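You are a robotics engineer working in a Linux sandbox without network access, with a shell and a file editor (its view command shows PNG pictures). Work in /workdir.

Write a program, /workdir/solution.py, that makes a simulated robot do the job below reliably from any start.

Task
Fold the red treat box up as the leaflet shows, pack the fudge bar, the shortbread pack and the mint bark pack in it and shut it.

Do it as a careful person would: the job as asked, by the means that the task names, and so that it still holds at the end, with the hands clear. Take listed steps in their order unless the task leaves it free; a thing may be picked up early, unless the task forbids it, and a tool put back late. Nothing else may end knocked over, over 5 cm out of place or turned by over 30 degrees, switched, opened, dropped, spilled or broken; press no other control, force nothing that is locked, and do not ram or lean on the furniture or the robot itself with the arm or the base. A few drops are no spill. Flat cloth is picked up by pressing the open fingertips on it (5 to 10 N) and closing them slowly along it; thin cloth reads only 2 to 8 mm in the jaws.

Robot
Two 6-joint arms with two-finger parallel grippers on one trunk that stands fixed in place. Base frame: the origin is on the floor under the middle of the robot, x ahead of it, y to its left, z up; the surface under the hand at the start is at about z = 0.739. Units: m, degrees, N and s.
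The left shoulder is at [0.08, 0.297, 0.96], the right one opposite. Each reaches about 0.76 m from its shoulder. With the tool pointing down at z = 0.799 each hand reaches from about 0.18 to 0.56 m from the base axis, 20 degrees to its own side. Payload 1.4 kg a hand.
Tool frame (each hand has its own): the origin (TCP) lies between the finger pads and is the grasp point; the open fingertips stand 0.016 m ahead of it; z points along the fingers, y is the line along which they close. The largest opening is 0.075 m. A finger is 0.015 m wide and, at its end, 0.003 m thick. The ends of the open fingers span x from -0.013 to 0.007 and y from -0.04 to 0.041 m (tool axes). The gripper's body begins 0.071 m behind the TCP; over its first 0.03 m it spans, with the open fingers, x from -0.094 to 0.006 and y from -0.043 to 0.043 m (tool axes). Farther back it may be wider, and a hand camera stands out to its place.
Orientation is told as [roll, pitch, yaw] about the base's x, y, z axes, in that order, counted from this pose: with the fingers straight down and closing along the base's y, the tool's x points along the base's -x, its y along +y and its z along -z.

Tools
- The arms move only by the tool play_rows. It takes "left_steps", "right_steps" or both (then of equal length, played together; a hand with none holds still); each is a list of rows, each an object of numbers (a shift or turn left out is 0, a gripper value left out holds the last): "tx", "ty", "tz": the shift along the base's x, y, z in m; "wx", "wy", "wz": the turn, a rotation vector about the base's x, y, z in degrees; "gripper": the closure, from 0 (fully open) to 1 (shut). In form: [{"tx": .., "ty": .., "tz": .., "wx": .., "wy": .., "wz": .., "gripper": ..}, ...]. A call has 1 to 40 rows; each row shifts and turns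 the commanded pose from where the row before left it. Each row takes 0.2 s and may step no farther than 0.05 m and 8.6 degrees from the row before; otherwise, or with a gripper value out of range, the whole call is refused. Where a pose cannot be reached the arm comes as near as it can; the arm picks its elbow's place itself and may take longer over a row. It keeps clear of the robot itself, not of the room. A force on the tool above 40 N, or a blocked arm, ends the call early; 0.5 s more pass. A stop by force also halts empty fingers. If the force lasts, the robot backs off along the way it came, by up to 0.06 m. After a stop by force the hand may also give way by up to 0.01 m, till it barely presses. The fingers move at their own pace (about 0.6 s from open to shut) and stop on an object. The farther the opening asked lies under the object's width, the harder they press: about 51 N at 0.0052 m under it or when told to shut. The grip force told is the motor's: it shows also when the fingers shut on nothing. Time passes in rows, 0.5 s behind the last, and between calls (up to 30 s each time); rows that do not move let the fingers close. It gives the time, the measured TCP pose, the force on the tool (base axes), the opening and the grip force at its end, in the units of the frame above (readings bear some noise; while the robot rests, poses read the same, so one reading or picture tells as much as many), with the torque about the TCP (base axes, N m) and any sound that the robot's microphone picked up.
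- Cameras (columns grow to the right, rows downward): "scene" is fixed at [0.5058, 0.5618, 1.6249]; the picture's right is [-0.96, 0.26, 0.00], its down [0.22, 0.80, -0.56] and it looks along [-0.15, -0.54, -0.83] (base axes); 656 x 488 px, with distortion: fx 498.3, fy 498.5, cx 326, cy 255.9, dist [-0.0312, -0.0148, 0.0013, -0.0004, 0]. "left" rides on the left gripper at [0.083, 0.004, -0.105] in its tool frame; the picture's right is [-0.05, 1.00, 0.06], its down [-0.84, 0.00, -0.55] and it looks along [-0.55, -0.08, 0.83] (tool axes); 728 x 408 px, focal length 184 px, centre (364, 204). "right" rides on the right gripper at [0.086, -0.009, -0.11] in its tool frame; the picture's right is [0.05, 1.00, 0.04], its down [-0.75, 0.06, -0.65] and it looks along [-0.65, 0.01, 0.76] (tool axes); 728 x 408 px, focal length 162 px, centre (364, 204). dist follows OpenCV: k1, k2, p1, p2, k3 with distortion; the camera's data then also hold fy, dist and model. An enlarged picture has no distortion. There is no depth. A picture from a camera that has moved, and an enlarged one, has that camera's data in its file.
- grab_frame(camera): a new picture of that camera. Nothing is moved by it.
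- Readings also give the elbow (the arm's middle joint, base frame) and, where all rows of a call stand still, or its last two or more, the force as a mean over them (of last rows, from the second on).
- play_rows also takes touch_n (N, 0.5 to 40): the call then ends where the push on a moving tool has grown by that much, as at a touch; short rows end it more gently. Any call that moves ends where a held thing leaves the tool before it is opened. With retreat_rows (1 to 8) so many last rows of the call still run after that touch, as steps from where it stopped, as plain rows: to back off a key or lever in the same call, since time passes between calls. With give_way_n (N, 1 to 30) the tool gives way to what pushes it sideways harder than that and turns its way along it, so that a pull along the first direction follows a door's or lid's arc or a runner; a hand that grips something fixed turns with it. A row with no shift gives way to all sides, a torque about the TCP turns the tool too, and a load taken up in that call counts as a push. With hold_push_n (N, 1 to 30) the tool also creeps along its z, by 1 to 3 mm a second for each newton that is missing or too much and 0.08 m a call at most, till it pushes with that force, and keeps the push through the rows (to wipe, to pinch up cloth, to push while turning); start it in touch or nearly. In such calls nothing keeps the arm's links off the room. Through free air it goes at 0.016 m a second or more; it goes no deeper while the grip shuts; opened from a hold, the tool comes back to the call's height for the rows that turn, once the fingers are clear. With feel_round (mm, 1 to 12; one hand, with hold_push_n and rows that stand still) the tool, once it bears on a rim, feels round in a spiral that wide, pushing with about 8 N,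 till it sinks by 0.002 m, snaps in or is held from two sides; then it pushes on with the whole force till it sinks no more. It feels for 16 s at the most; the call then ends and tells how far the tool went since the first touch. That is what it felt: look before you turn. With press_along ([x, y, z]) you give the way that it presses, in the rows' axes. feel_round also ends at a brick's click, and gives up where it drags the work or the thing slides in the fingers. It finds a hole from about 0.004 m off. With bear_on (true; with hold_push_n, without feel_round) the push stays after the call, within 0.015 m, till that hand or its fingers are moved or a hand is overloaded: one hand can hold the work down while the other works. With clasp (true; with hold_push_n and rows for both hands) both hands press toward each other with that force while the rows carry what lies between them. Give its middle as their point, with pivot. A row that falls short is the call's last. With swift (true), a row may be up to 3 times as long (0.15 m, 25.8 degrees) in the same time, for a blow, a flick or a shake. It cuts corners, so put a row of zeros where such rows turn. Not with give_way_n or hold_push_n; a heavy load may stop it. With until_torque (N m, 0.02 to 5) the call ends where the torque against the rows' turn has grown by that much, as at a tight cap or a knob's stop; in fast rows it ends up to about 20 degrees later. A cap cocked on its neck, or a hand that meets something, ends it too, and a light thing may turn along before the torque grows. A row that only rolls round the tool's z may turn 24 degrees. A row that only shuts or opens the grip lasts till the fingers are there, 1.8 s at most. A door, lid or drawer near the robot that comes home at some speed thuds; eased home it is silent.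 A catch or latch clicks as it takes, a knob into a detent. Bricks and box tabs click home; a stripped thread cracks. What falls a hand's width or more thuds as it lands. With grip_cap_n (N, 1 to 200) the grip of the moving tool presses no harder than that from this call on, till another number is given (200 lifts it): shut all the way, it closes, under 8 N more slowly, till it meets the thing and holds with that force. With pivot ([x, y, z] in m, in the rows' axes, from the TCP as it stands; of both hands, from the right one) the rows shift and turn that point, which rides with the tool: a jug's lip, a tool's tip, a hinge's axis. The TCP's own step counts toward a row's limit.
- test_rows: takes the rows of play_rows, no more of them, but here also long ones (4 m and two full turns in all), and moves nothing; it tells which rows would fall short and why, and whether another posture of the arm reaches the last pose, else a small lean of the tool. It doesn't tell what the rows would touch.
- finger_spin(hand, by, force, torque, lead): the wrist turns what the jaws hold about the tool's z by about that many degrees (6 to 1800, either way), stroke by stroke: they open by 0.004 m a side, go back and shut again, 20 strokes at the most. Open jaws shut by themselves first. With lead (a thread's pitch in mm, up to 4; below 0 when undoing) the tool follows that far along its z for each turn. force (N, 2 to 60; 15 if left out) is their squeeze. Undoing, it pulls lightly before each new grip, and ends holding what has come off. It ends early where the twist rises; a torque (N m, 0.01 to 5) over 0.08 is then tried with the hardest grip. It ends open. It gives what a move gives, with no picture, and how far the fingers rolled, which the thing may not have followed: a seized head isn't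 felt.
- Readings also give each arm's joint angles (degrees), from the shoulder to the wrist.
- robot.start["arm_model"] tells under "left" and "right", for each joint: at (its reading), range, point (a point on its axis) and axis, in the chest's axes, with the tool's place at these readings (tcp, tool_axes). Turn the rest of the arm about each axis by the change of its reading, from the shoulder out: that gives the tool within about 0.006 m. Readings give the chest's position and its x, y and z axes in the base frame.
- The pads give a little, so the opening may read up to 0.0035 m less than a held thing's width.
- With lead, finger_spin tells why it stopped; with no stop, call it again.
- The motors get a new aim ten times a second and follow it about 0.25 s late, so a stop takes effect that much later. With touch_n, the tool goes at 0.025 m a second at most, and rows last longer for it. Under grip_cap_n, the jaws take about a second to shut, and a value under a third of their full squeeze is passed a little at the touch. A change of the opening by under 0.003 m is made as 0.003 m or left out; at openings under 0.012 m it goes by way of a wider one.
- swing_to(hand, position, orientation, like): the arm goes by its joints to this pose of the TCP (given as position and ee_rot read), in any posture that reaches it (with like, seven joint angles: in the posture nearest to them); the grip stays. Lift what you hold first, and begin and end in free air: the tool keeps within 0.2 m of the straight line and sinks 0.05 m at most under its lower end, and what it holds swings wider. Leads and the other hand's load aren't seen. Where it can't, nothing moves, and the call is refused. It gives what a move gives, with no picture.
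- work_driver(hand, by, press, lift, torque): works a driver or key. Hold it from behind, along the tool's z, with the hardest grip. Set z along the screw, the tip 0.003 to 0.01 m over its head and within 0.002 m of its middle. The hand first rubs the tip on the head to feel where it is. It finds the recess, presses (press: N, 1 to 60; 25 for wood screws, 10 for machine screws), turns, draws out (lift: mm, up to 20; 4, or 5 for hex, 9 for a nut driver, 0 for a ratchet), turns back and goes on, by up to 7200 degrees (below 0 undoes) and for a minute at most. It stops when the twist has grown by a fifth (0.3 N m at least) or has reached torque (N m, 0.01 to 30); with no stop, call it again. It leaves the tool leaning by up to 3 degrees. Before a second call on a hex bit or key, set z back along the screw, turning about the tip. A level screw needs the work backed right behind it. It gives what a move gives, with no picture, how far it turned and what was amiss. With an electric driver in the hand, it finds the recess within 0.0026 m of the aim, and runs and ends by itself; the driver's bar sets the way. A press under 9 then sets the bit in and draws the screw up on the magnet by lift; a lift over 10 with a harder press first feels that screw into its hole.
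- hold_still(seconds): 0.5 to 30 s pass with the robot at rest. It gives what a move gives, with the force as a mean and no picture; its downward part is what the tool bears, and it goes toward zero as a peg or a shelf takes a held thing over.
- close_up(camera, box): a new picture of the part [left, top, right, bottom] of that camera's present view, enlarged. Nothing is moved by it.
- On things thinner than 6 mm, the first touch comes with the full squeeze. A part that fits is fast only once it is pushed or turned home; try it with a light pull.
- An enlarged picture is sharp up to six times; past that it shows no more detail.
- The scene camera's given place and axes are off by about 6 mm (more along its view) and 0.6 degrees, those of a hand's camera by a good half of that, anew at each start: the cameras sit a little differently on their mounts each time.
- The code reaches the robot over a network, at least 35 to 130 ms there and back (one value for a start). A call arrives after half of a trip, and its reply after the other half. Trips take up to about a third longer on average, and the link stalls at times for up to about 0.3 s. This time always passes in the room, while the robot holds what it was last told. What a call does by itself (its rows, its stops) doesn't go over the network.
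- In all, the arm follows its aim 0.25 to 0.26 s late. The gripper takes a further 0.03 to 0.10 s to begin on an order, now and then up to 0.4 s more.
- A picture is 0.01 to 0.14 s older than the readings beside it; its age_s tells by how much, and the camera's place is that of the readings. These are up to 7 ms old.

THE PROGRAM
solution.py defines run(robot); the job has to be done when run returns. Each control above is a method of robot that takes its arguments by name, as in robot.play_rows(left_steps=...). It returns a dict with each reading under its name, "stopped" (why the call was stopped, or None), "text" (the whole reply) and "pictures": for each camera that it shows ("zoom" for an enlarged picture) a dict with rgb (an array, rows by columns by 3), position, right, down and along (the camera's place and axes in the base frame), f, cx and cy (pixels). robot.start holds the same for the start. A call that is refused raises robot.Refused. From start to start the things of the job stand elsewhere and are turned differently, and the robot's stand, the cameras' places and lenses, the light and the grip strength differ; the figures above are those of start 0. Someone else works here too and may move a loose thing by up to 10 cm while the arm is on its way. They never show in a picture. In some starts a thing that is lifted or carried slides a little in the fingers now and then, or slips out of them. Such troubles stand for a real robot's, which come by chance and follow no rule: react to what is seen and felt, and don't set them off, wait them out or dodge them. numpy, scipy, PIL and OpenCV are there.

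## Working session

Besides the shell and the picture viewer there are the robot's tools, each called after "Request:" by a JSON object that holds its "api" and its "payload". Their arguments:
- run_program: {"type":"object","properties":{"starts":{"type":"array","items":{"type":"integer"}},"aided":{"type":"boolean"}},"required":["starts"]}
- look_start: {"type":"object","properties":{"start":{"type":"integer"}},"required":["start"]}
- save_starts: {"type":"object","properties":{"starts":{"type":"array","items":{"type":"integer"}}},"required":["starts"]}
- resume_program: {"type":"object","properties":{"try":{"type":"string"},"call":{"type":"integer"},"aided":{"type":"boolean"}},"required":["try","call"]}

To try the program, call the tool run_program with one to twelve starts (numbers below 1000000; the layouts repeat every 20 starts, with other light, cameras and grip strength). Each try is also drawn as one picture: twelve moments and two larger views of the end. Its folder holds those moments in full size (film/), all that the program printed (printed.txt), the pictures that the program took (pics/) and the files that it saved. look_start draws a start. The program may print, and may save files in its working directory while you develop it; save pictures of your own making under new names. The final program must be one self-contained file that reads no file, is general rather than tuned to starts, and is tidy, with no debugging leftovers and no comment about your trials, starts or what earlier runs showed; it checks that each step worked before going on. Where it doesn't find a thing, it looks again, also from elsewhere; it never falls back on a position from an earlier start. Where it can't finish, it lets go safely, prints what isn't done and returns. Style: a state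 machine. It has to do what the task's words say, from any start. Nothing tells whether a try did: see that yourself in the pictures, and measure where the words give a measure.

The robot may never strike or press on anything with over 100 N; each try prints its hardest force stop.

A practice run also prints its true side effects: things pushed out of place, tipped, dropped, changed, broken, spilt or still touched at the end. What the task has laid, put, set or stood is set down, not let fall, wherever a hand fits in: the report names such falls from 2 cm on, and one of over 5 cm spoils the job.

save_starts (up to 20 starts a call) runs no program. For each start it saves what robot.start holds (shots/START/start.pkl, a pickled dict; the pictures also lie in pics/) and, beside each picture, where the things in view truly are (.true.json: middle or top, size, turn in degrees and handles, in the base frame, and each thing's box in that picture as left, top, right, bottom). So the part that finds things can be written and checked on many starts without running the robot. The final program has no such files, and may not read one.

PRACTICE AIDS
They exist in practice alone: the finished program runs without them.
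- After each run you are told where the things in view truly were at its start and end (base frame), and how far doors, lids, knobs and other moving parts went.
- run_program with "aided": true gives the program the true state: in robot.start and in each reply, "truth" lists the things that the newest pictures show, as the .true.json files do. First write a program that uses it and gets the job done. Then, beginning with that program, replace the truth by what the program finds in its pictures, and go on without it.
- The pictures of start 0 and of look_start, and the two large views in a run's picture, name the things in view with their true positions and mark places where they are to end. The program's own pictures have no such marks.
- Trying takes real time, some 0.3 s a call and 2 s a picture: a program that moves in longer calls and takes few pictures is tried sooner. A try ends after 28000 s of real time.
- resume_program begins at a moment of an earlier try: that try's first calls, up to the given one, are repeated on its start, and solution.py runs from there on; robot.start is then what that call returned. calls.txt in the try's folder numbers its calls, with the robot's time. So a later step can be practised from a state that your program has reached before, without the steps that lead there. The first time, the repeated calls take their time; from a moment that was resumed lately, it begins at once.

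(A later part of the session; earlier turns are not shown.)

```bash
cd /workdir && wc -l src/* && ls runs | tail -20
```

```text
   150 src/a_kin.py
   147 src/b_box.py
   129 src/c_arm.py
   127 src/d_rig.py
   282 src/e_plan.py
   298 src/f_eye.py
   143 src/g_room.py
   207 src/h_bench.py
   654 src/i_steps.py
   171 src/j_job.py
  2308 total
065_start1
066_start1
067_start1
068_start1
069_start1
070_start1
071_start1
072_start1
074_start2
074_start3
074_start30
074_start36
074_start8
074_start9
075_start1
076_start1
077_start19
077_start4
077_start7
077_start8
```

```bash
cd /workdir && cat src/i_steps.py
```

```text
def side_of(name):
    return 1 if name.endswith('+') else -1


class Step:
    """One step of the job: plan() only reckons; act() moves the robot and looks at what came of it."""
    tries = 3

    def __init__(self, bench, title, outcome=()):
        self.bench, self.title, self.outcome = bench, title, dict(outcome)
        self.tried = self.troubles = self.remedies = 0

    def angle(self, crease):
        return self.bench.tracker.angles[crease]

    def prepare(self):
        """Finds out what plan() needs to know."""

    def remedy(self, agenda):
        """Steps that make this one possible."""
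        return rearrangement(self.bench, [step for step in agenda if step.outcome])


class Pinch:
    """One round of a fold. One fingertip pins the card down inside the crease; the other one, beyond
    the flap's edge, is tilted up and closed so that it takes the edge along."""
    PRESS = 22

    def __init__(self, fold, shift, start, tilt):
        self.fold, self.start, self.tilt, self.flat = fold, start, tilt, start < 7
        self.frame = fold.crease @ pose(None, [0, shift, 0])
        self.out = self.frame[:3, 0]
        self.level, self.pull = (-3, 5) if self.flat else (-1, 3)
        self.inset = min(69 - fold.length * cos(start) - HALF_CARD * sin(start), fold.length + 1)
        self.pin = apply(self.frame, [-self.inset, 0, 0])
        self.slip = np.zeros(3)

    def key(self, height=HALF_CARD, pull=0, press=0, tilt=None, angle=None, opening=75, speed=0.04, squeeze=0):
        return Key(self.pin + self.slip + UP * height, opening, -pull * self.out - press * UP,
                   turn(-self.frame[:3, 1], self.level if tilt is None else tilt), self.out,
                   {self.fold.name: self.start if angle is None else angle}, speed, squeeze)

    def strut(self, tilt, squeeze=0):
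        """The key at a tilt, with the jaws as wide as the flap that is caught between them allows."""
        length = self.fold.length
        rise = sin(self.start - self.level) + self.inset * (sin(tilt) - sin(self.level)) / length
        against_jaws = min(asin(rise), max(70, self.start))
        opening = min(75, self.inset * cos(tilt) + length * cos(against_jaws) + HALF_CARD * sin(against_jaws))
        return self.key(HALF_CARD, self.pull, self.PRESS, tilt, tilt + against_jaws, opening, 0.02, squeeze)

    def closed(self):
        """The key at which the fully tilted jaws have bent the flap as far as they should."""
        tilt, length, inset = self.tilt, self.fold.length, self.inset - self.slip @ self.out
        most = 86 + tilt if inset * sin(tilt) < 17 else 90 + tilt + asin((inset * cos(tilt) - 2) / length)
        angle = min(self.fold.overbend, most)
        opening = (inset * sin(angle) + 3) / sin(angle - tilt) if angle > 90 + tilt else \
            inset * cos(tilt) + length * cos(angle - tilt) + HALF_CARD
        return self.key(HALF_CARD, 4, self.PRESS, tilt, angle, opening, squeeze=1)


class Fold(Step):
    """Folds a flap up from the table with one hand. Card springs back, so it takes some rounds."""
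    tries = 9

    def __init__(self, bench, title, name, crease, length, shifts, goal, enough, tilt=36):
        super().__init__(bench, title, {name: enough + 2})
        self.name, self.length, self.shifts, self.enough, self.tilt = name, length, shifts, enough, tilt
        self.crease = pose(turn(UP, crease[2]), [*crease[:2], 0])
        self.overbend = min(goal / 0.64 + 24, 172)
        self.near_misses = 0

    def done(self):
        return self.angle(self.name) > self.enough * (1 - 0.025 * self.near_misses)

    def plan(self, scene):
        roles = []
        for less, shift in itertools.product((0, 4, 8, 12), self.shifts):
            pinch = Pinch(self, shift, max(scene.angles[self.name], 0), self.tilt - less)
            if scene.supports([pinch.pin]):
                keys = [pinch.key(62, tilt=5), pinch.key(pull=pinch.pull, press=pinch.PRESS), pinch.strut(pinch.tilt), pinch.closed()]
                roles.append(Role(keys, across(pinch.out, (0, -10, -20, -30)), np.tile([0, 0.5, 1.5, 4], 2) + abs(shift) / 50 + 1.5 * less,
                                  (self.name, 'top', 'front ear+', 'front ear-'), 70, pinch))
        return self.bench.planner.solo(scene, roles)

    def act(self, work):
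        bench, pinch = self.bench, work.role.stroke
        target = work.role.keys[0].stop(bench.tracker.box, work.attitude).pose
        way = gap(bench.arms[work.hand].tip_pose(), target)
        if np.linalg.norm(way[:3]) < 0.04 and np.linalg.norm(way[3:]) < 0.3:
            bench.reach(work)
        else:
            bench.approach(work)
        self.tried += 1
        self.near_misses += pinch.start > 0.75 * self.enough
        bench.do(work, pinch.key(8, speed=0.08), settle=2)
        landed = self.pin_place(work)
        with suppress(Trouble):
            bench.do(work, pinch.key(-1, speed=0.02), pinch.key(press=pinch.PRESS))
            landed = self.pin_place(work)
            bench.do(work, pinch.strut(pinch.level, 12)._replace(force=-pinch.PRESS * UP),
                     grip_cap_n=12 if pinch.flat else 4, rest=4 if pinch.flat else 7)
            if pinch.flat:
                self.break_crease(work, pinch)
            else:
                self.bend_on(work, pinch)
        pinch.slip = self.pin_place(work) - landed
        jaws = (inverse(bench.tracker.box) @ bench.arms[work.hand].tip_pose())[:3, 1]
        tilt = min(pinch.tilt, asin(jaws[2] * np.sign(jaws @ pinch.out)))
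        bench.do(work, pinch.key(press=14, tilt=tilt, opening=bench.arms[work.hand].opening / MM),
                 pinch.key(press=14, tilt=8), pinch.key(tilt=8), pinch.key(62, tilt=8, speed=0.08), grip_cap_n=200)
        bench.tracker.expect({self.name: min(1.5 * pinch.start + 15, self.enough + 4)})

    def doubts(self):
        ears = [name for name in CREASES if PANELS[name][0] == self.name and self.angle(self.name) > 60]
        return [{self.name: (0, self.enough + 35)}] + [{ear: (-60, 16)} for ear in ears]

    def pin_place(self, work):
        arm = self.bench.arms[work.hand]
        T = inverse(self.bench.tracker.box) @ arm.tip_pose()
        return (T[:3, 3] - T[:3, 1] * np.sign(T[:3, 1] @ work.role.stroke.out) * arm.opening / 2) / MM * [1, 1, 0]

    def break_crease(self, work, pinch):
        """Tilts so slowly that the jaws, under their capped force, never lose the edge."""
        keys = [pinch.strut(tilt, 12) for tilt in np.linspace(pinch.level, pinch.tilt, 10)]
        stride = (pinch.tilt - pinch.level) / 9
        shares = stride / 12 - np.diff([key.opening for key in keys])
        seconds = np.maximum(1, np.floor(shares / shares.sum() * 43)) * Rig.ROW_S
        self.bench.do(work, keys[0])
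        self.bench.do(work, *[key._replace(speed=math.radians(stride) * 0.12 / s) for key, s in zip(keys[1:], seconds)])

    def bend_on(self, work, pinch):
        """Tilts with the jaws just on the edge, then closes them bit by bit while the flap gives way."""
        arm, caught = self.bench.arms[work.hand], self.pin_place(work)
        if pinch.start > 35:
            pinch.inset = (pinch.frame[:3, 3] - caught) @ pinch.out
        else:
            pinch.inset += arm.opening / MM + 1.5 - pinch.strut(pinch.level).opening
        arm.jaws = arm.opening
        self.bench.do(work, *[pinch.strut(tilt, 2.5) for tilt in np.linspace(pinch.level, pinch.tilt, 7)[1:]], grip_cap_n=200)
        before, tilted = np.inf, self.pin_place(work)
        while pinch.closed().opening + 2 < arm.opening / MM < before - 2:
            before = arm.opening / MM
            inset = pinch.inset - (self.pin_place(work) - caught) @ pinch.out
            if before > inset * cos(pinch.tilt) + self.length * cos(50):
                break
            pinch.slip = self.pin_place(work) - tilted
            key = pinch.closed()
            self.bench.do(work, key._replace(opening=max(before - 12, key.opening)), rest=3, grip_cap_n=18)


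def side_holds(scene, name, places, lean, cost=0.0):
    """Roles that clamp a side wall, leaning out a little, and press it on the table."""
    sign, wide = side_of(name), min(75, 22 + 98 * abs(cos(scene.angles[name] + lean)))

    def key(v, height, opening, press=0, out=lean):
        turned = turn([0, sign, 0], out)
        return Key([sign * 86.5, v, 0] + turned[:, 2] * height, opening, -press * UP, turned,
                   angles={} if opening else {name: 90 - out})
    return [Role([key(v, 75, wide), key(v, 24, wide), key(v, 24, 0), key(v, 24, 0, 12, 0), key(v, 24, 0, 12)],
                 across([1, 0, 0], (0, 15, -15, 30, -30, -45)), np.tile([0, 0.5, 0.5, 2, 2, 4], 2) + cost + 2 * (abs(v) < 30),
                 (name, 'front ear' + name[-1], 'back ear' + name[-1]), 90)
            for v in places if scene.supports([(sign * 75, v, 0)])]


def hold_side(bench, part):
    keys = part.role.keys
    bench.approach(part)
    bench.do(part, keys[1], settle=2)
    bench.do(part, keys[2], grip_cap_n=200, rest=3)
    bench.do(part, keys[-1])


FLOOR_HOLDS = [Role([Key((u, -52, 75)), Key((u, -52, 10)), Key((u, -52, 2), force=(0, 0, -18), speed=0.02)],
                    ANY_WAY[::2], abs(u) / 40 + 3 * (1 + ANY_WAY[::2, 2, 2])) for u in (-40, 0, 40)]


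def hold_floor(bench, part):
    _, near, pressed = part.role.keys
    bench.approach(part)
    bench.do(part, near, pressed._replace(force=(0, 0, -3)), pressed)


def leave_floor(bench, part):
    above, near, pressed = part.role.keys
    bench.do(part, pressed._replace(force=(0, 0, 0)), near, above)


class Ear(Step):
    """One hand holds a side wall; a fingertip of the other sweeps its ear far in, so that it rests square."""

    def __init__(self, bench, title, name):
        super().__init__(bench, title, {name: 82})
        self.name = name

    def done(self):
        return self.angle(self.name) > 78 - 4 * self.tried

    def key(self, angle, scene, up=0, now=None, push=0.0):
        T = panel_poses({**scene.angles, self.name: angle})[self.name]
        at = np.array([side_of(self.name) * 113, -128 if 'front' in self.name else 128, -6]) * MM
        return Key(apply(T, at) / MM + UP * up, force=T[:3, 2] * push, angles={self.name: angle if now is None else now}, speed=0.05)

    def plan(self, scene):
        start = scene.angles[self.name]
        arc = [self.key(angle, scene, push=angle / 103) for angle in np.linspace(start, 155, 7)]
        keys = [self.key(start - 35, scene, 45, start), self.key(start - 35, scene, 0, start), *arc,
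                self.key(115, scene), self.key(85, scene), self.key(68, scene, 0, 90), self.key(68, scene, 45, 90)]
        upright = ANY_WAY[overhang(ANY_WAY, unit(arc[-1].force * [1, 1, 0])) < 12]
        sweep = Role(keys[:2] + arc[3::3] + keys[-1:], upright, 4 * (1 + upright[:, 2, 2]), (self.name,), stroke=keys)
        places = (70, 40, 10) if 'front' in self.name else (-70, -40, -10, 10)
        return self.bench.planner.duet(scene, [sweep], side_holds(scene, PANELS[self.name][0], places, 3))

    def act(self, work, holder):
        bench, keys = self.bench, work.role.stroke
        hold_side(bench, holder)
        bench.approach(work)
        self.tried += 1
        bench.do(work, *keys[1:9], rest=1)
        bench.do(work, *keys[9:])
        bench.tracker.expect(self.outcome)
        bench.let_go(holder.hand)

    def doubts(self):
        return [{self.name: (-50, 130)}]


class Roll:
    """The stroke that raises the front wall, rolls the inner wall over the ears and presses its tabs home."""
    LEAN = 22

    def __init__(self, sign, raised, bent):
        self.sign = sign
        if raised + bent < 45:
            edge = self.wall_point(raised, bent, 47, -HALF_CARD)
            self.down = [self.key(edge + [0, -25, 25], raised, bent, -36), self.key([0, edge[1] - 10, 0], raised, bent, -36)]
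            self.rise = [self.key([0, edge[1] + 8, 0], raised, bent, -36, (2, 0))]
        else:
            self.down = [self.key(self.wall_point(raised, bent, 28, -35) + UP * 30, raised, bent, -30),
                         self.key(self.wall_point(raised, bent, 28, -16), raised, bent, -30)]
            self.rise = []
        self.rise += [self.face(wall, max(bent, fold), reach, tilt, force) for wall, fold, reach, tilt, force in (
            (8, 22, 32, -36, (2, 1)), (20, 34, 30, -36, (2, 1.5)), (40, 30, 28, -34, (1.5, 0.7)),
            (60, 28, 28, -30, (1.5, 0.3)), (78, 28, 28, -28, (1.5, 0))) if wall > min(raised, 70)]
        self.over = [self.face(90, max(bent, 35), 28, -28, (1, 0), 6)]
        self.over += [self.span(*values) for values in (
            (42, 28, -120, -28, (1, -1), 12), (65, 28, -114, -28, (1, -3), 18), (90, 29, -108, -26, (0.5, -4)),
            (110, 31, -102, -22, (0, -4)), (130, 32, -96, -14, (0, -3)), (145, 38, -94, -6, (-1, -4))) if values[0] > bent - 10]
        self.over += [self.key([0, -69, 10], 90, 160, 0, (-1, -4), self.LEAN, 25)]
        self.role = Role([*self.down, self.rise[-1], self.span(90, 29, -108, -26, (0.5, -4)), self.over[-1],
                          self.palm(25, squeeze=10), self.palm(0, 24, height=115)],
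                         across([0, -sign, 0], [0])[:1], 0.0,
                         ('front', 'top', 'inner', 'front ear+', 'front ear-', 'side+', 'side-'), 110, self)

    @staticmethod
    def wall_point(raised, bent, reach, off):
        T = panel_poses({'front': raised, 'top': bent / 2, 'inner': bent / 2})['inner']
        return apply(T, np.array([0, -147.5 - reach, off]) * MM) / MM

    def key(self, at, raised, bent, tilt, force=(0, 0), lean=0, opening=0):
        return Key(np.add(at, [self.sign * 50, 0, 0]), opening, (0, *force), turn([-1, 0, 0], tilt) @ turn([0, -self.sign, 0], lean),
                   (0, -1, 0), {'front': raised, 'top': bent / 2, 'inner': bent / 2}, 0.03)

    def face(self, raised, bent, reach, tilt, force, lean=0):
        """The shut fingers on the inner wall's outer face."""
        return self.key(self.wall_point(raised, bent, reach, -4), raised, bent, tilt, force, lean)

    def span(self, bent, reach, outside, tilt, force, lean=LEAN):
        """One finger on the inner wall, the other one outside the front wall."""
        at = self.wall_point(90, bent, reach, -3)
        return self.key(at, 90, bent, tilt, force, lean, min(75, (at[1] - outside) / cos(tilt)))

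    def palm(self, press, opening=10, squeeze=0, height=52):
        """The jaws round the double wall, and the corner of the gripper's body on its top."""
        return Key((-69 * self.sign, -88.2, height), opening, -press * UP, turn([0, -self.sign, 0], self.LEAN),
                   angles={'front': 90, 'top': 90, 'inner': 90}, speed=0.03, squeeze=squeeze, contact=(-94, 0, -83))


class Front(Step):
    tries = 4

    def __init__(self, bench):
        locked = 'front', 'top', 'inner', 'front ear+', 'front ear-', 'side+', 'side-'
        super().__init__(bench, 'raise the front wall and roll the inner wall over', dict.fromkeys(locked, 90))
        self.clicked = False
< truncated lines 287-348 >
...t, wide), key(name, start),
                    *(key(name, back, push=1.5) for back in np.linspace(13, 62, 5)),
                    key(name, 40), key(name, 18), key(name, 18, wide), key(name, 18, wide, 50)]
            roles.append(Role(keys, across([1, 0, 0], [0])[:1], 0.0, (name, 'flap', 'lid'), 80))
        return self.bench.planner.duet(scene, roles, FLOOR_HOLDS)

    def act(self, work, holder):
        bench, keys = self.bench, work.role.keys
        hold_floor(bench, holder)
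        bench.approach(work)
        self.tried += 1
        bench.do(work, keys[1], settle=2)
        bench.do(work, keys[2], grip_cap_n=14, rest=4)
        bench.do(work, *keys[3:8])
        bench.do(work, *keys[8:10])
        bench.do(work, *keys[10:], grip_cap_n=200)
        bench.tracker.expect(self.outcome)
        leave_floor(bench, holder)

    def doubts(self):
        return [{'back': (0, 60)}]


def lid_key(back, lid, from_edge=20, push=0.0, off=0, up=0, speed=0.05):
    """The shut fingers behind the lid: under its edge while it lies back, on its outer face once it stands."""
    T = panel_poses({'back': back, 'lid': lid})['lid']
    turned = turn([1, 0, 0], np.interp(back + lid, [20, 70, 110, 160], [-42, -34, -20, -15]))
    if back + lid < 80:
        at = apply(T, np.array([0, 315, -2]) * MM) / MM + turned @ [0, 4 + off, -from_edge]
    else:
        at = apply(T, np.array([0, 314 - from_edge, -4 - off]) * MM) / MM
    return Key(at + UP * up, 0, T[:3, 2] * push, turned, angles={'back': back, 'lid': lid}, speed=speed)


def lid_role(keys, stroke):
    return Role(keys, across([0, 1, 0], (0, 15, -15)), np.tile([0, 1, 1], 2), ('lid', 'flap', 'wing+', 'wing-'), 60, stroke)


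class Stand(Step):
    """Pushes the back wall upright, and the lid a little beyond, while the other hand holds the floor down."""

    def __init__(self, bench):
        super().__init__(bench, 'raise the back wall', {'back': 38, 'lid': 8})

    def done(self):
        return self.tried > 0 and self.angle('back') + self.angle('lid') > 30

    def plan(self, scene):
        back, lid = scene.angles['back'], scene.angles['lid']
        up = [lid_key(back, lid, off=35, up=10), lid_key(back, lid, off=14)]
        for total, push in zip(np.linspace(back + lid + 5, 118, 8), [0.7] * 7 + [1.4]):
            up.append(lid_key(min(total - lid, 90), max(lid, total - 90), push=push))
        down = [lid_key(80, 15), lid_key(55, 12), lid_key(35, 10), lid_key(22, 5, off=10), lid_key(22, 5, off=35, up=10)]
        return self.bench.planner.duet(scene, [lid_role(up + down, (up, down))], FLOOR_HOLDS)

    def act(self, work, holder):
        bench, (up, down) = self.bench, work.role.stroke
        hold_floor(bench, holder)
        bench.approach(work)
        self.tried += 1
        bench.do(work, *up[1:])
        bench.do(work, *down)
        bench.tracker.expect(self.outcome)
        leave_floor(bench, holder)

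    def doubts(self):
        return [{'back': (5, 85), 'lid': (-5, 35)}]


class Shut(Step):
    """One hand pushes the lid over; an upright finger of the other steers its flap in like a shoehorn."""
    HALF_SHUT = 71

    def __init__(self, bench):
        super().__init__(bench, 'shut the lid', {'back': 88, 'lid': 92, 'flap': 88})

    def done(self):
        return self.angle('back') > 80 and self.angle('back') + self.angle('lid') > 175 and self.angle('flap') > 70

    @staticmethod
    def horn(v, height=55, push=0.0, lean=12, speed=0.03):
        return Key((0, v, height), 0, (0, push, 0), turn([1, 0, 0], lean), angles={'back': 88, 'lid': 72}, speed=speed)

    @staticmethod
    def bear(lid, push, forward=0.0, **options):
        key = lid_key(90, lid, 88, push, speed=0.02, **options)
        return key._replace(force=key.force + [0, -forward, 0])

    def plan(self, scene):
        back, lid, tuck = scene.angles['back'], scene.angles['lid'], 0.065 * (100 - scene.angles['flap'])
        over = [lid_key(back, lid, off=35, up=10), lid_key(back, lid, off=14)]
        over += [lid_key(*values, push=0.7) for values in ((back + 8, lid, 22), (65, lid + 3, 26), (85, lid + 8, 30), (90, 28, 30),
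                                                          (90, 42, 27), (90, 56, 24), (90, 64, 50), (90, self.HALF_SHUT, 88))]
        stop = [self.horn(-135, 60, lean=45), self.horn(-98, 34, lean=45)]
        sweep = [self.horn(-135, 58, lean=20, speed=0.06), self.horn(-125, lean=4, speed=0.06),
                 self.horn(-100, push=tuck / 2, lean=4), self.horn(-79, push=tuck)]
        pusher = lid_role(over + [self.bear(self.HALF_SHUT, 1)] * 4 + [self.bear(90, 8)], over)
        horn = Role(stop[:1] + stop[1:] * (len(over) - 1) + sweep + sweep[-1:], across([0, 1, 0], (0, -15)),
                    np.tile([0, 1], 2), ('flap', 'lid'), 80, (stop, sweep))
        return self.bench.planner.duet(scene, [pusher], [horn], together=True)

    def act(self, work, horn):
        bench, over, (stop, sweep) = self.bench, work.role.stroke, horn.role.stroke
        bench.approach(horn)
        bench.do(horn, stop[1], settle=1)
        bench.reach(work)
        self.tried += 1
        bench.do(work, *over[1:], settle=2)
        bench.do(horn, stop[0], *sweep[:2], settle=2)
        bench.do_together((work, self.bear(self.HALF_SHUT, 1, 0.5)), (horn, sweep[2]), rest=2)
        bench.do_together((work, self.bear(self.HALF_SHUT, 1.5, 1.2)), (horn, sweep[3]), rest=2)
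        bench.rig.settle(horn.hand, tries=3)
        for lid, push in ((75, 2.5), (80, 3.5), (86, 4.5)):
            bench.do(work, self.bear(lid, push, 1.2), rest=2)
        bench.do_together((work, self.bear(89, 5)), (horn, self.horn(-95, 60)), rest=2)
        bench.do(horn, self.horn(-110, 100))
        bench.tracker.expect(self.outcome)
        bench.park(horn.hand)
        bench.do(work, self.bear(90, 14, 3, off=-2.5), rest=2)
        bench.do(work, self.bear(90, 0), self.bear(90, 0, up=50))
        bench.park(work.hand)

    def doubts(self):
        return [{'back': (33, 93), 'lid': (2, 97)}, {'flap': (0, 100)}]


class Carry(Step):
    """Takes a pack across its width, gently, and sets it down at one of the places that goals() offers."""
    tries = 6
    WIDTH = 41
    GRASPS = (0, 0, 0),

    def __init__(self, bench, title, name):
        super().__init__(bench, title)
        self.name = name

    def prepare(self):
        if self.name not in self.bench.packs:
            self.bench.seek_pack(self.name)

    def key(self, at, height, opening=WIDTH, cant=0, turned=np.eye(3), speed=0.06):
        return Key((*at[:2], height + opening / 2 * abs(sin(cant))), opening, turned=turned, speed=speed,
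                   squeeze=opening * (opening == self.WIDTH), contact=(0, 0, -7))

    def plan(self, scene):
        T, rest = inverse(scene.box) @ scene.packs[self.name], scene.without(self.name, *scene.packed())
        leans, roles = np.array([0, 10, -10, 20, -20, 30, -30, -40, -48, -56, -63]), []
        for skew, cant, shift in self.GRASPS:
            at, held = T[:3, 3] / MM + shift * T[:3, 0], T[:3, :3] @ turn(UP, skew)
            jaws = held @ turn([1, 0, 0], cant)
            pick = Role([self.key(at, 75, 72), self.key(at, 10, 72 if skew else 64, cant), self.key(at, 10, cant=cant), self.key(at, 85)],
                        across(jaws[:, 1], leans, -jaws[:, 2]), np.tile(np.abs(leans) / 20, 2) + (abs(skew) + abs(cant) + abs(shift)) / 10)
            hands = [hand for hand in HANDS if self.bench.planner.parts(rest, hand, pick)]
            for goal, cost in self.goals(scene, hands) if hands and len(roles) < 100 else ():
                for half_turn in (0, 180):
                    turned = goal[:3, :3] @ turn(UP, half_turn) @ held.T
                    to = goal[:3, 3] / MM + shift * turned @ T[:3, 0]
                    put = [self.key(to, height, opening, cant, turned, speed) for height, opening, speed in (
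                        (85, self.WIDTH, 0.06), (23, self.WIDTH, 0.06), (10 + to[2], self.WIDTH, 0.02), (10 + to[2], 47, 0.02), (92, 47, 0.06))]
                    roles.append(Role(pick.keys + put, pick.attitudes, pick.cost + cost, ('back ear+', 'back ear-'), 60, held))
        return self.bench.planner.solo(rest, sorted(roles, key=lambda role: role.cost.min()))

    def act(self, work):
        bench, arm, keys = self.bench, self.bench.arms[work.hand], work.role.keys
        bench.reach(work)
        planned = bench.packs.pop(self.name)
        if not bench.spot_pack(self.name, work.hand, planned[:3, 3]):
            raise Trouble(f'the {self.name} is not where it was')
        shift = (bench.packs[self.name] - planned)[:3, 3] @ bench.tracker.box[:3, :3] * [1, 1, 0] / MM
        twist = (heading(bench.packs[self.name]) - heading(planned) + 90) % 180 - 90
        if np.linalg.norm(shift) > 12 or abs(twist) > 5:
            raise Outdated
        keys = [key._replace(at=key.at + shift, turned=turn(UP, twist)) for key in keys[:4]] + keys[4:]
        self.tried += 1
        del bench.packs[self.name]
        bench.do(work, keys[1], settle=2)
        bench.do(work, keys[2], grip_cap_n=5, rest=8)
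        self.check_grip(arm)
        bench.carried[work.hand] = keys[2].stop(bench.tracker.box, work.attitude).pose
        bench.do(work, keys[3], carrying=True, rest=1)
        self.check_grip(arm)
        corners = np.array(list(itertools.product((-0.042, 0, 0.042), (-0.01, 0.01), [0]))) @ work.role.stroke.T @ work.attitude
        above = arm.joints_for(keys[4].stop(bench.tracker.box, work.attitude).pose)[0]
        route = bench.planner.route(bench.scene, work.hand, above, arm.opening, corners - [0, 0, 0.007])
        bench.rig.swing(work.hand, route, 0.0, carrying=True)
        self.arrive(work)
        self.check_grip(arm)
        bench.do(work, keys[4], keys[5], settle=2, carrying=True)
        bench.do(work, keys[6], rest=1)
        del bench.carried[work.hand]
        arm.jaws = arm.opening + 0.007
        bench.do(work, keys[7]._replace(opening=arm.jaws / MM), grip_cap_n=200, rest=2)
        bench.do(work, keys[8]._replace(opening=arm.jaws / MM))
        bench.spot_pack(self.name, work.hand, arm.tip_pose()[:3, 3], 0.08)

    def check_grip(self, arm):
        if not 0.03 < arm.opening < 0.056:
            raise Trouble(f'the {self.name} is not in the jaws')

    def arrive(self, work):
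        """Makes sure of the place before the pack is lowered."""

    def doubts(self):
        return None


class Pack(Carry):
    SLOTS = 58, 8, -42

    def __init__(self, bench, name):
        super().__init__(bench, f'pack the {name}', name)

    def done(self):
        return self.name in self.bench.scene.packed()

    def goals(self, scene, hands):
        others = [(inverse(scene.box) @ T)[:2, 3] / MM for T in scene.without(self.name).packs.values()]
        slot = max(self.SLOTS, key=lambda v: min([math.dist((0, v), other) for other in others] + [40]))
        return [(pose(None, np.array([0, slot, 2]) * MM), 0.0)]

    def arrive(self, work):
        self.bench.look([work.hand])

    def remedy(self, agenda):
        return [SetAside(self.bench, self.name, footprint(self.bench.scene))]


class SetAside(Carry):
    """Moves a pack to a free and handy place on the table, clear of the given points."""
    GRASPS = sorted(itertools.product((0, 22, -22, 38, -38), (0, 12, -12), (0, 20, -20)), key=lambda grasp: np.abs(grasp).sum())

    def __init__(self, bench, name, needed):
        super().__init__(bench, f'move the {name} aside', name)
        self.needed = KDTree(needed[:, :2])
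        self.origin = bench.packs[name][:3, 3]

    def done(self):
        T = self.bench.packs.get(self.name)
        return self.tried > 0 and T is not None and np.linalg.norm(T[:3, 3] - self.origin) > 0.01 and pack_gap(T, self.needed) > 0.015

    def goals(self, scene, hands):
        room, goals = scene.room, []
        spots = Room.cells(room.level)[ndimage.distance_transform_edt(room.bare) * Room.CELL > 0.08]
        for hand in hands:
            ways = spots - self.bench.arms[hand].chain.root
            radius, azimuth = np.hypot(ways[:, 0], ways[:, 1]), np.arctan2(ways[:, 1], ways[:, 0])
            places = pose(spin(2, azimuth), spots)
            gaps = [pack_gap(places, self.needed)] + [pack_gap(places, KDTree(apply(T, PACK_SPINE)[:, :2])) - PACK_HALF[1]
                                                      for T in scene.without(self.name).packs.values()]
            costs = (shortfall(np.min(gaps, axis=0) - 0.025, 0.025) + 30 * np.maximum(np.abs(radius - 0.4) - 0.07, 0)
                     + shortfall(1.2 - np.abs(azimuth), 0.6) + 6 * np.linalg.norm(spots - self.origin, axis=1))
            for _ in range(8):
                if np.isfinite(costs).any():
                    best = costs.argmin()
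                    goals.append((inverse(scene.box) @ places[best] @ pose(None, UP * 2 * MM), costs[best]))
                    costs[np.linalg.norm(spots - spots[best], axis=1) < 0.04] = np.inf
        return goals

    def remedy(self, agenda):
        return []


class Drag(Step):
    """Takes the box by a raised side wall to where both hands can work on it."""

    def __init__(self, bench, goal):
        super().__init__(bench, 'draw the box into reach')
        self.goal = goal

    def done(self):
        miss = gap(self.bench.tracker.box, self.goal)
        return self.tried > 1 or self.tried > 0 and np.linalg.norm(miss[:2]) < 0.015 and abs(miss[5]) < 0.07

    def plan(self, scene):
        whole = inverse(scene.box) @ self.goal

        def key(name, v, share, reach, opening, lift=0):
            T = blend(np.eye(4), whole, share)
            at = apply(T @ poses[name], np.array([side_of(name) * (86.5 + reach), v, 0]) * MM) / MM
            return Key(at + UP * lift, opening, turned=T[:3, :3])
        roles, poses = [], panel_poses(scene.angles)
        for v, name in itertools.product((60, 10, -45), raised_sides(scene)):
            wall = poses[name][:3, :3]
            keys = [key(name, v, 0, 75, 30), key(name, v, 0, 28, 30), key(name, v, 0, 28, 0),
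                    *(key(name, v, share, 28, 0, 3) for share in np.linspace(0, 1, 4)),
                    key(name, v, 1, 28, 0), key(name, v, 1, 28, 30), key(name, v, 1, 75, 30)]
            roles.append(Role(keys, across(wall[:, 2], (0, 15, -15, 30, -30, -45), -side_of(name) * wall[:, 0]),
                              np.tile([0, 0.5, 0.5, 1.5, 1.5, 3], 2) + (60 - v) / 70, tuple(PANELS)))
        return self.bench.planner.solo(scene, roles)

    def act(self, work):
        bench, keys = self.bench, work.role.keys
        bench.approach(work)
        self.tried += 1
        bench.do(work, keys[1], settle=1)
        bench.do(work, keys[2], grip_cap_n=200, rest=2)
        if bench.arms[work.hand].opening < 0.0008:
            raise Trouble('the side wall is not in the jaws')
        bench.do(work, *keys[3:-2])
        bench.do(work, *keys[-2:])
        bench.tracker.box = self.goal

    def doubts(self):
        return []

    def remedy(self, agenda):
        return []
```

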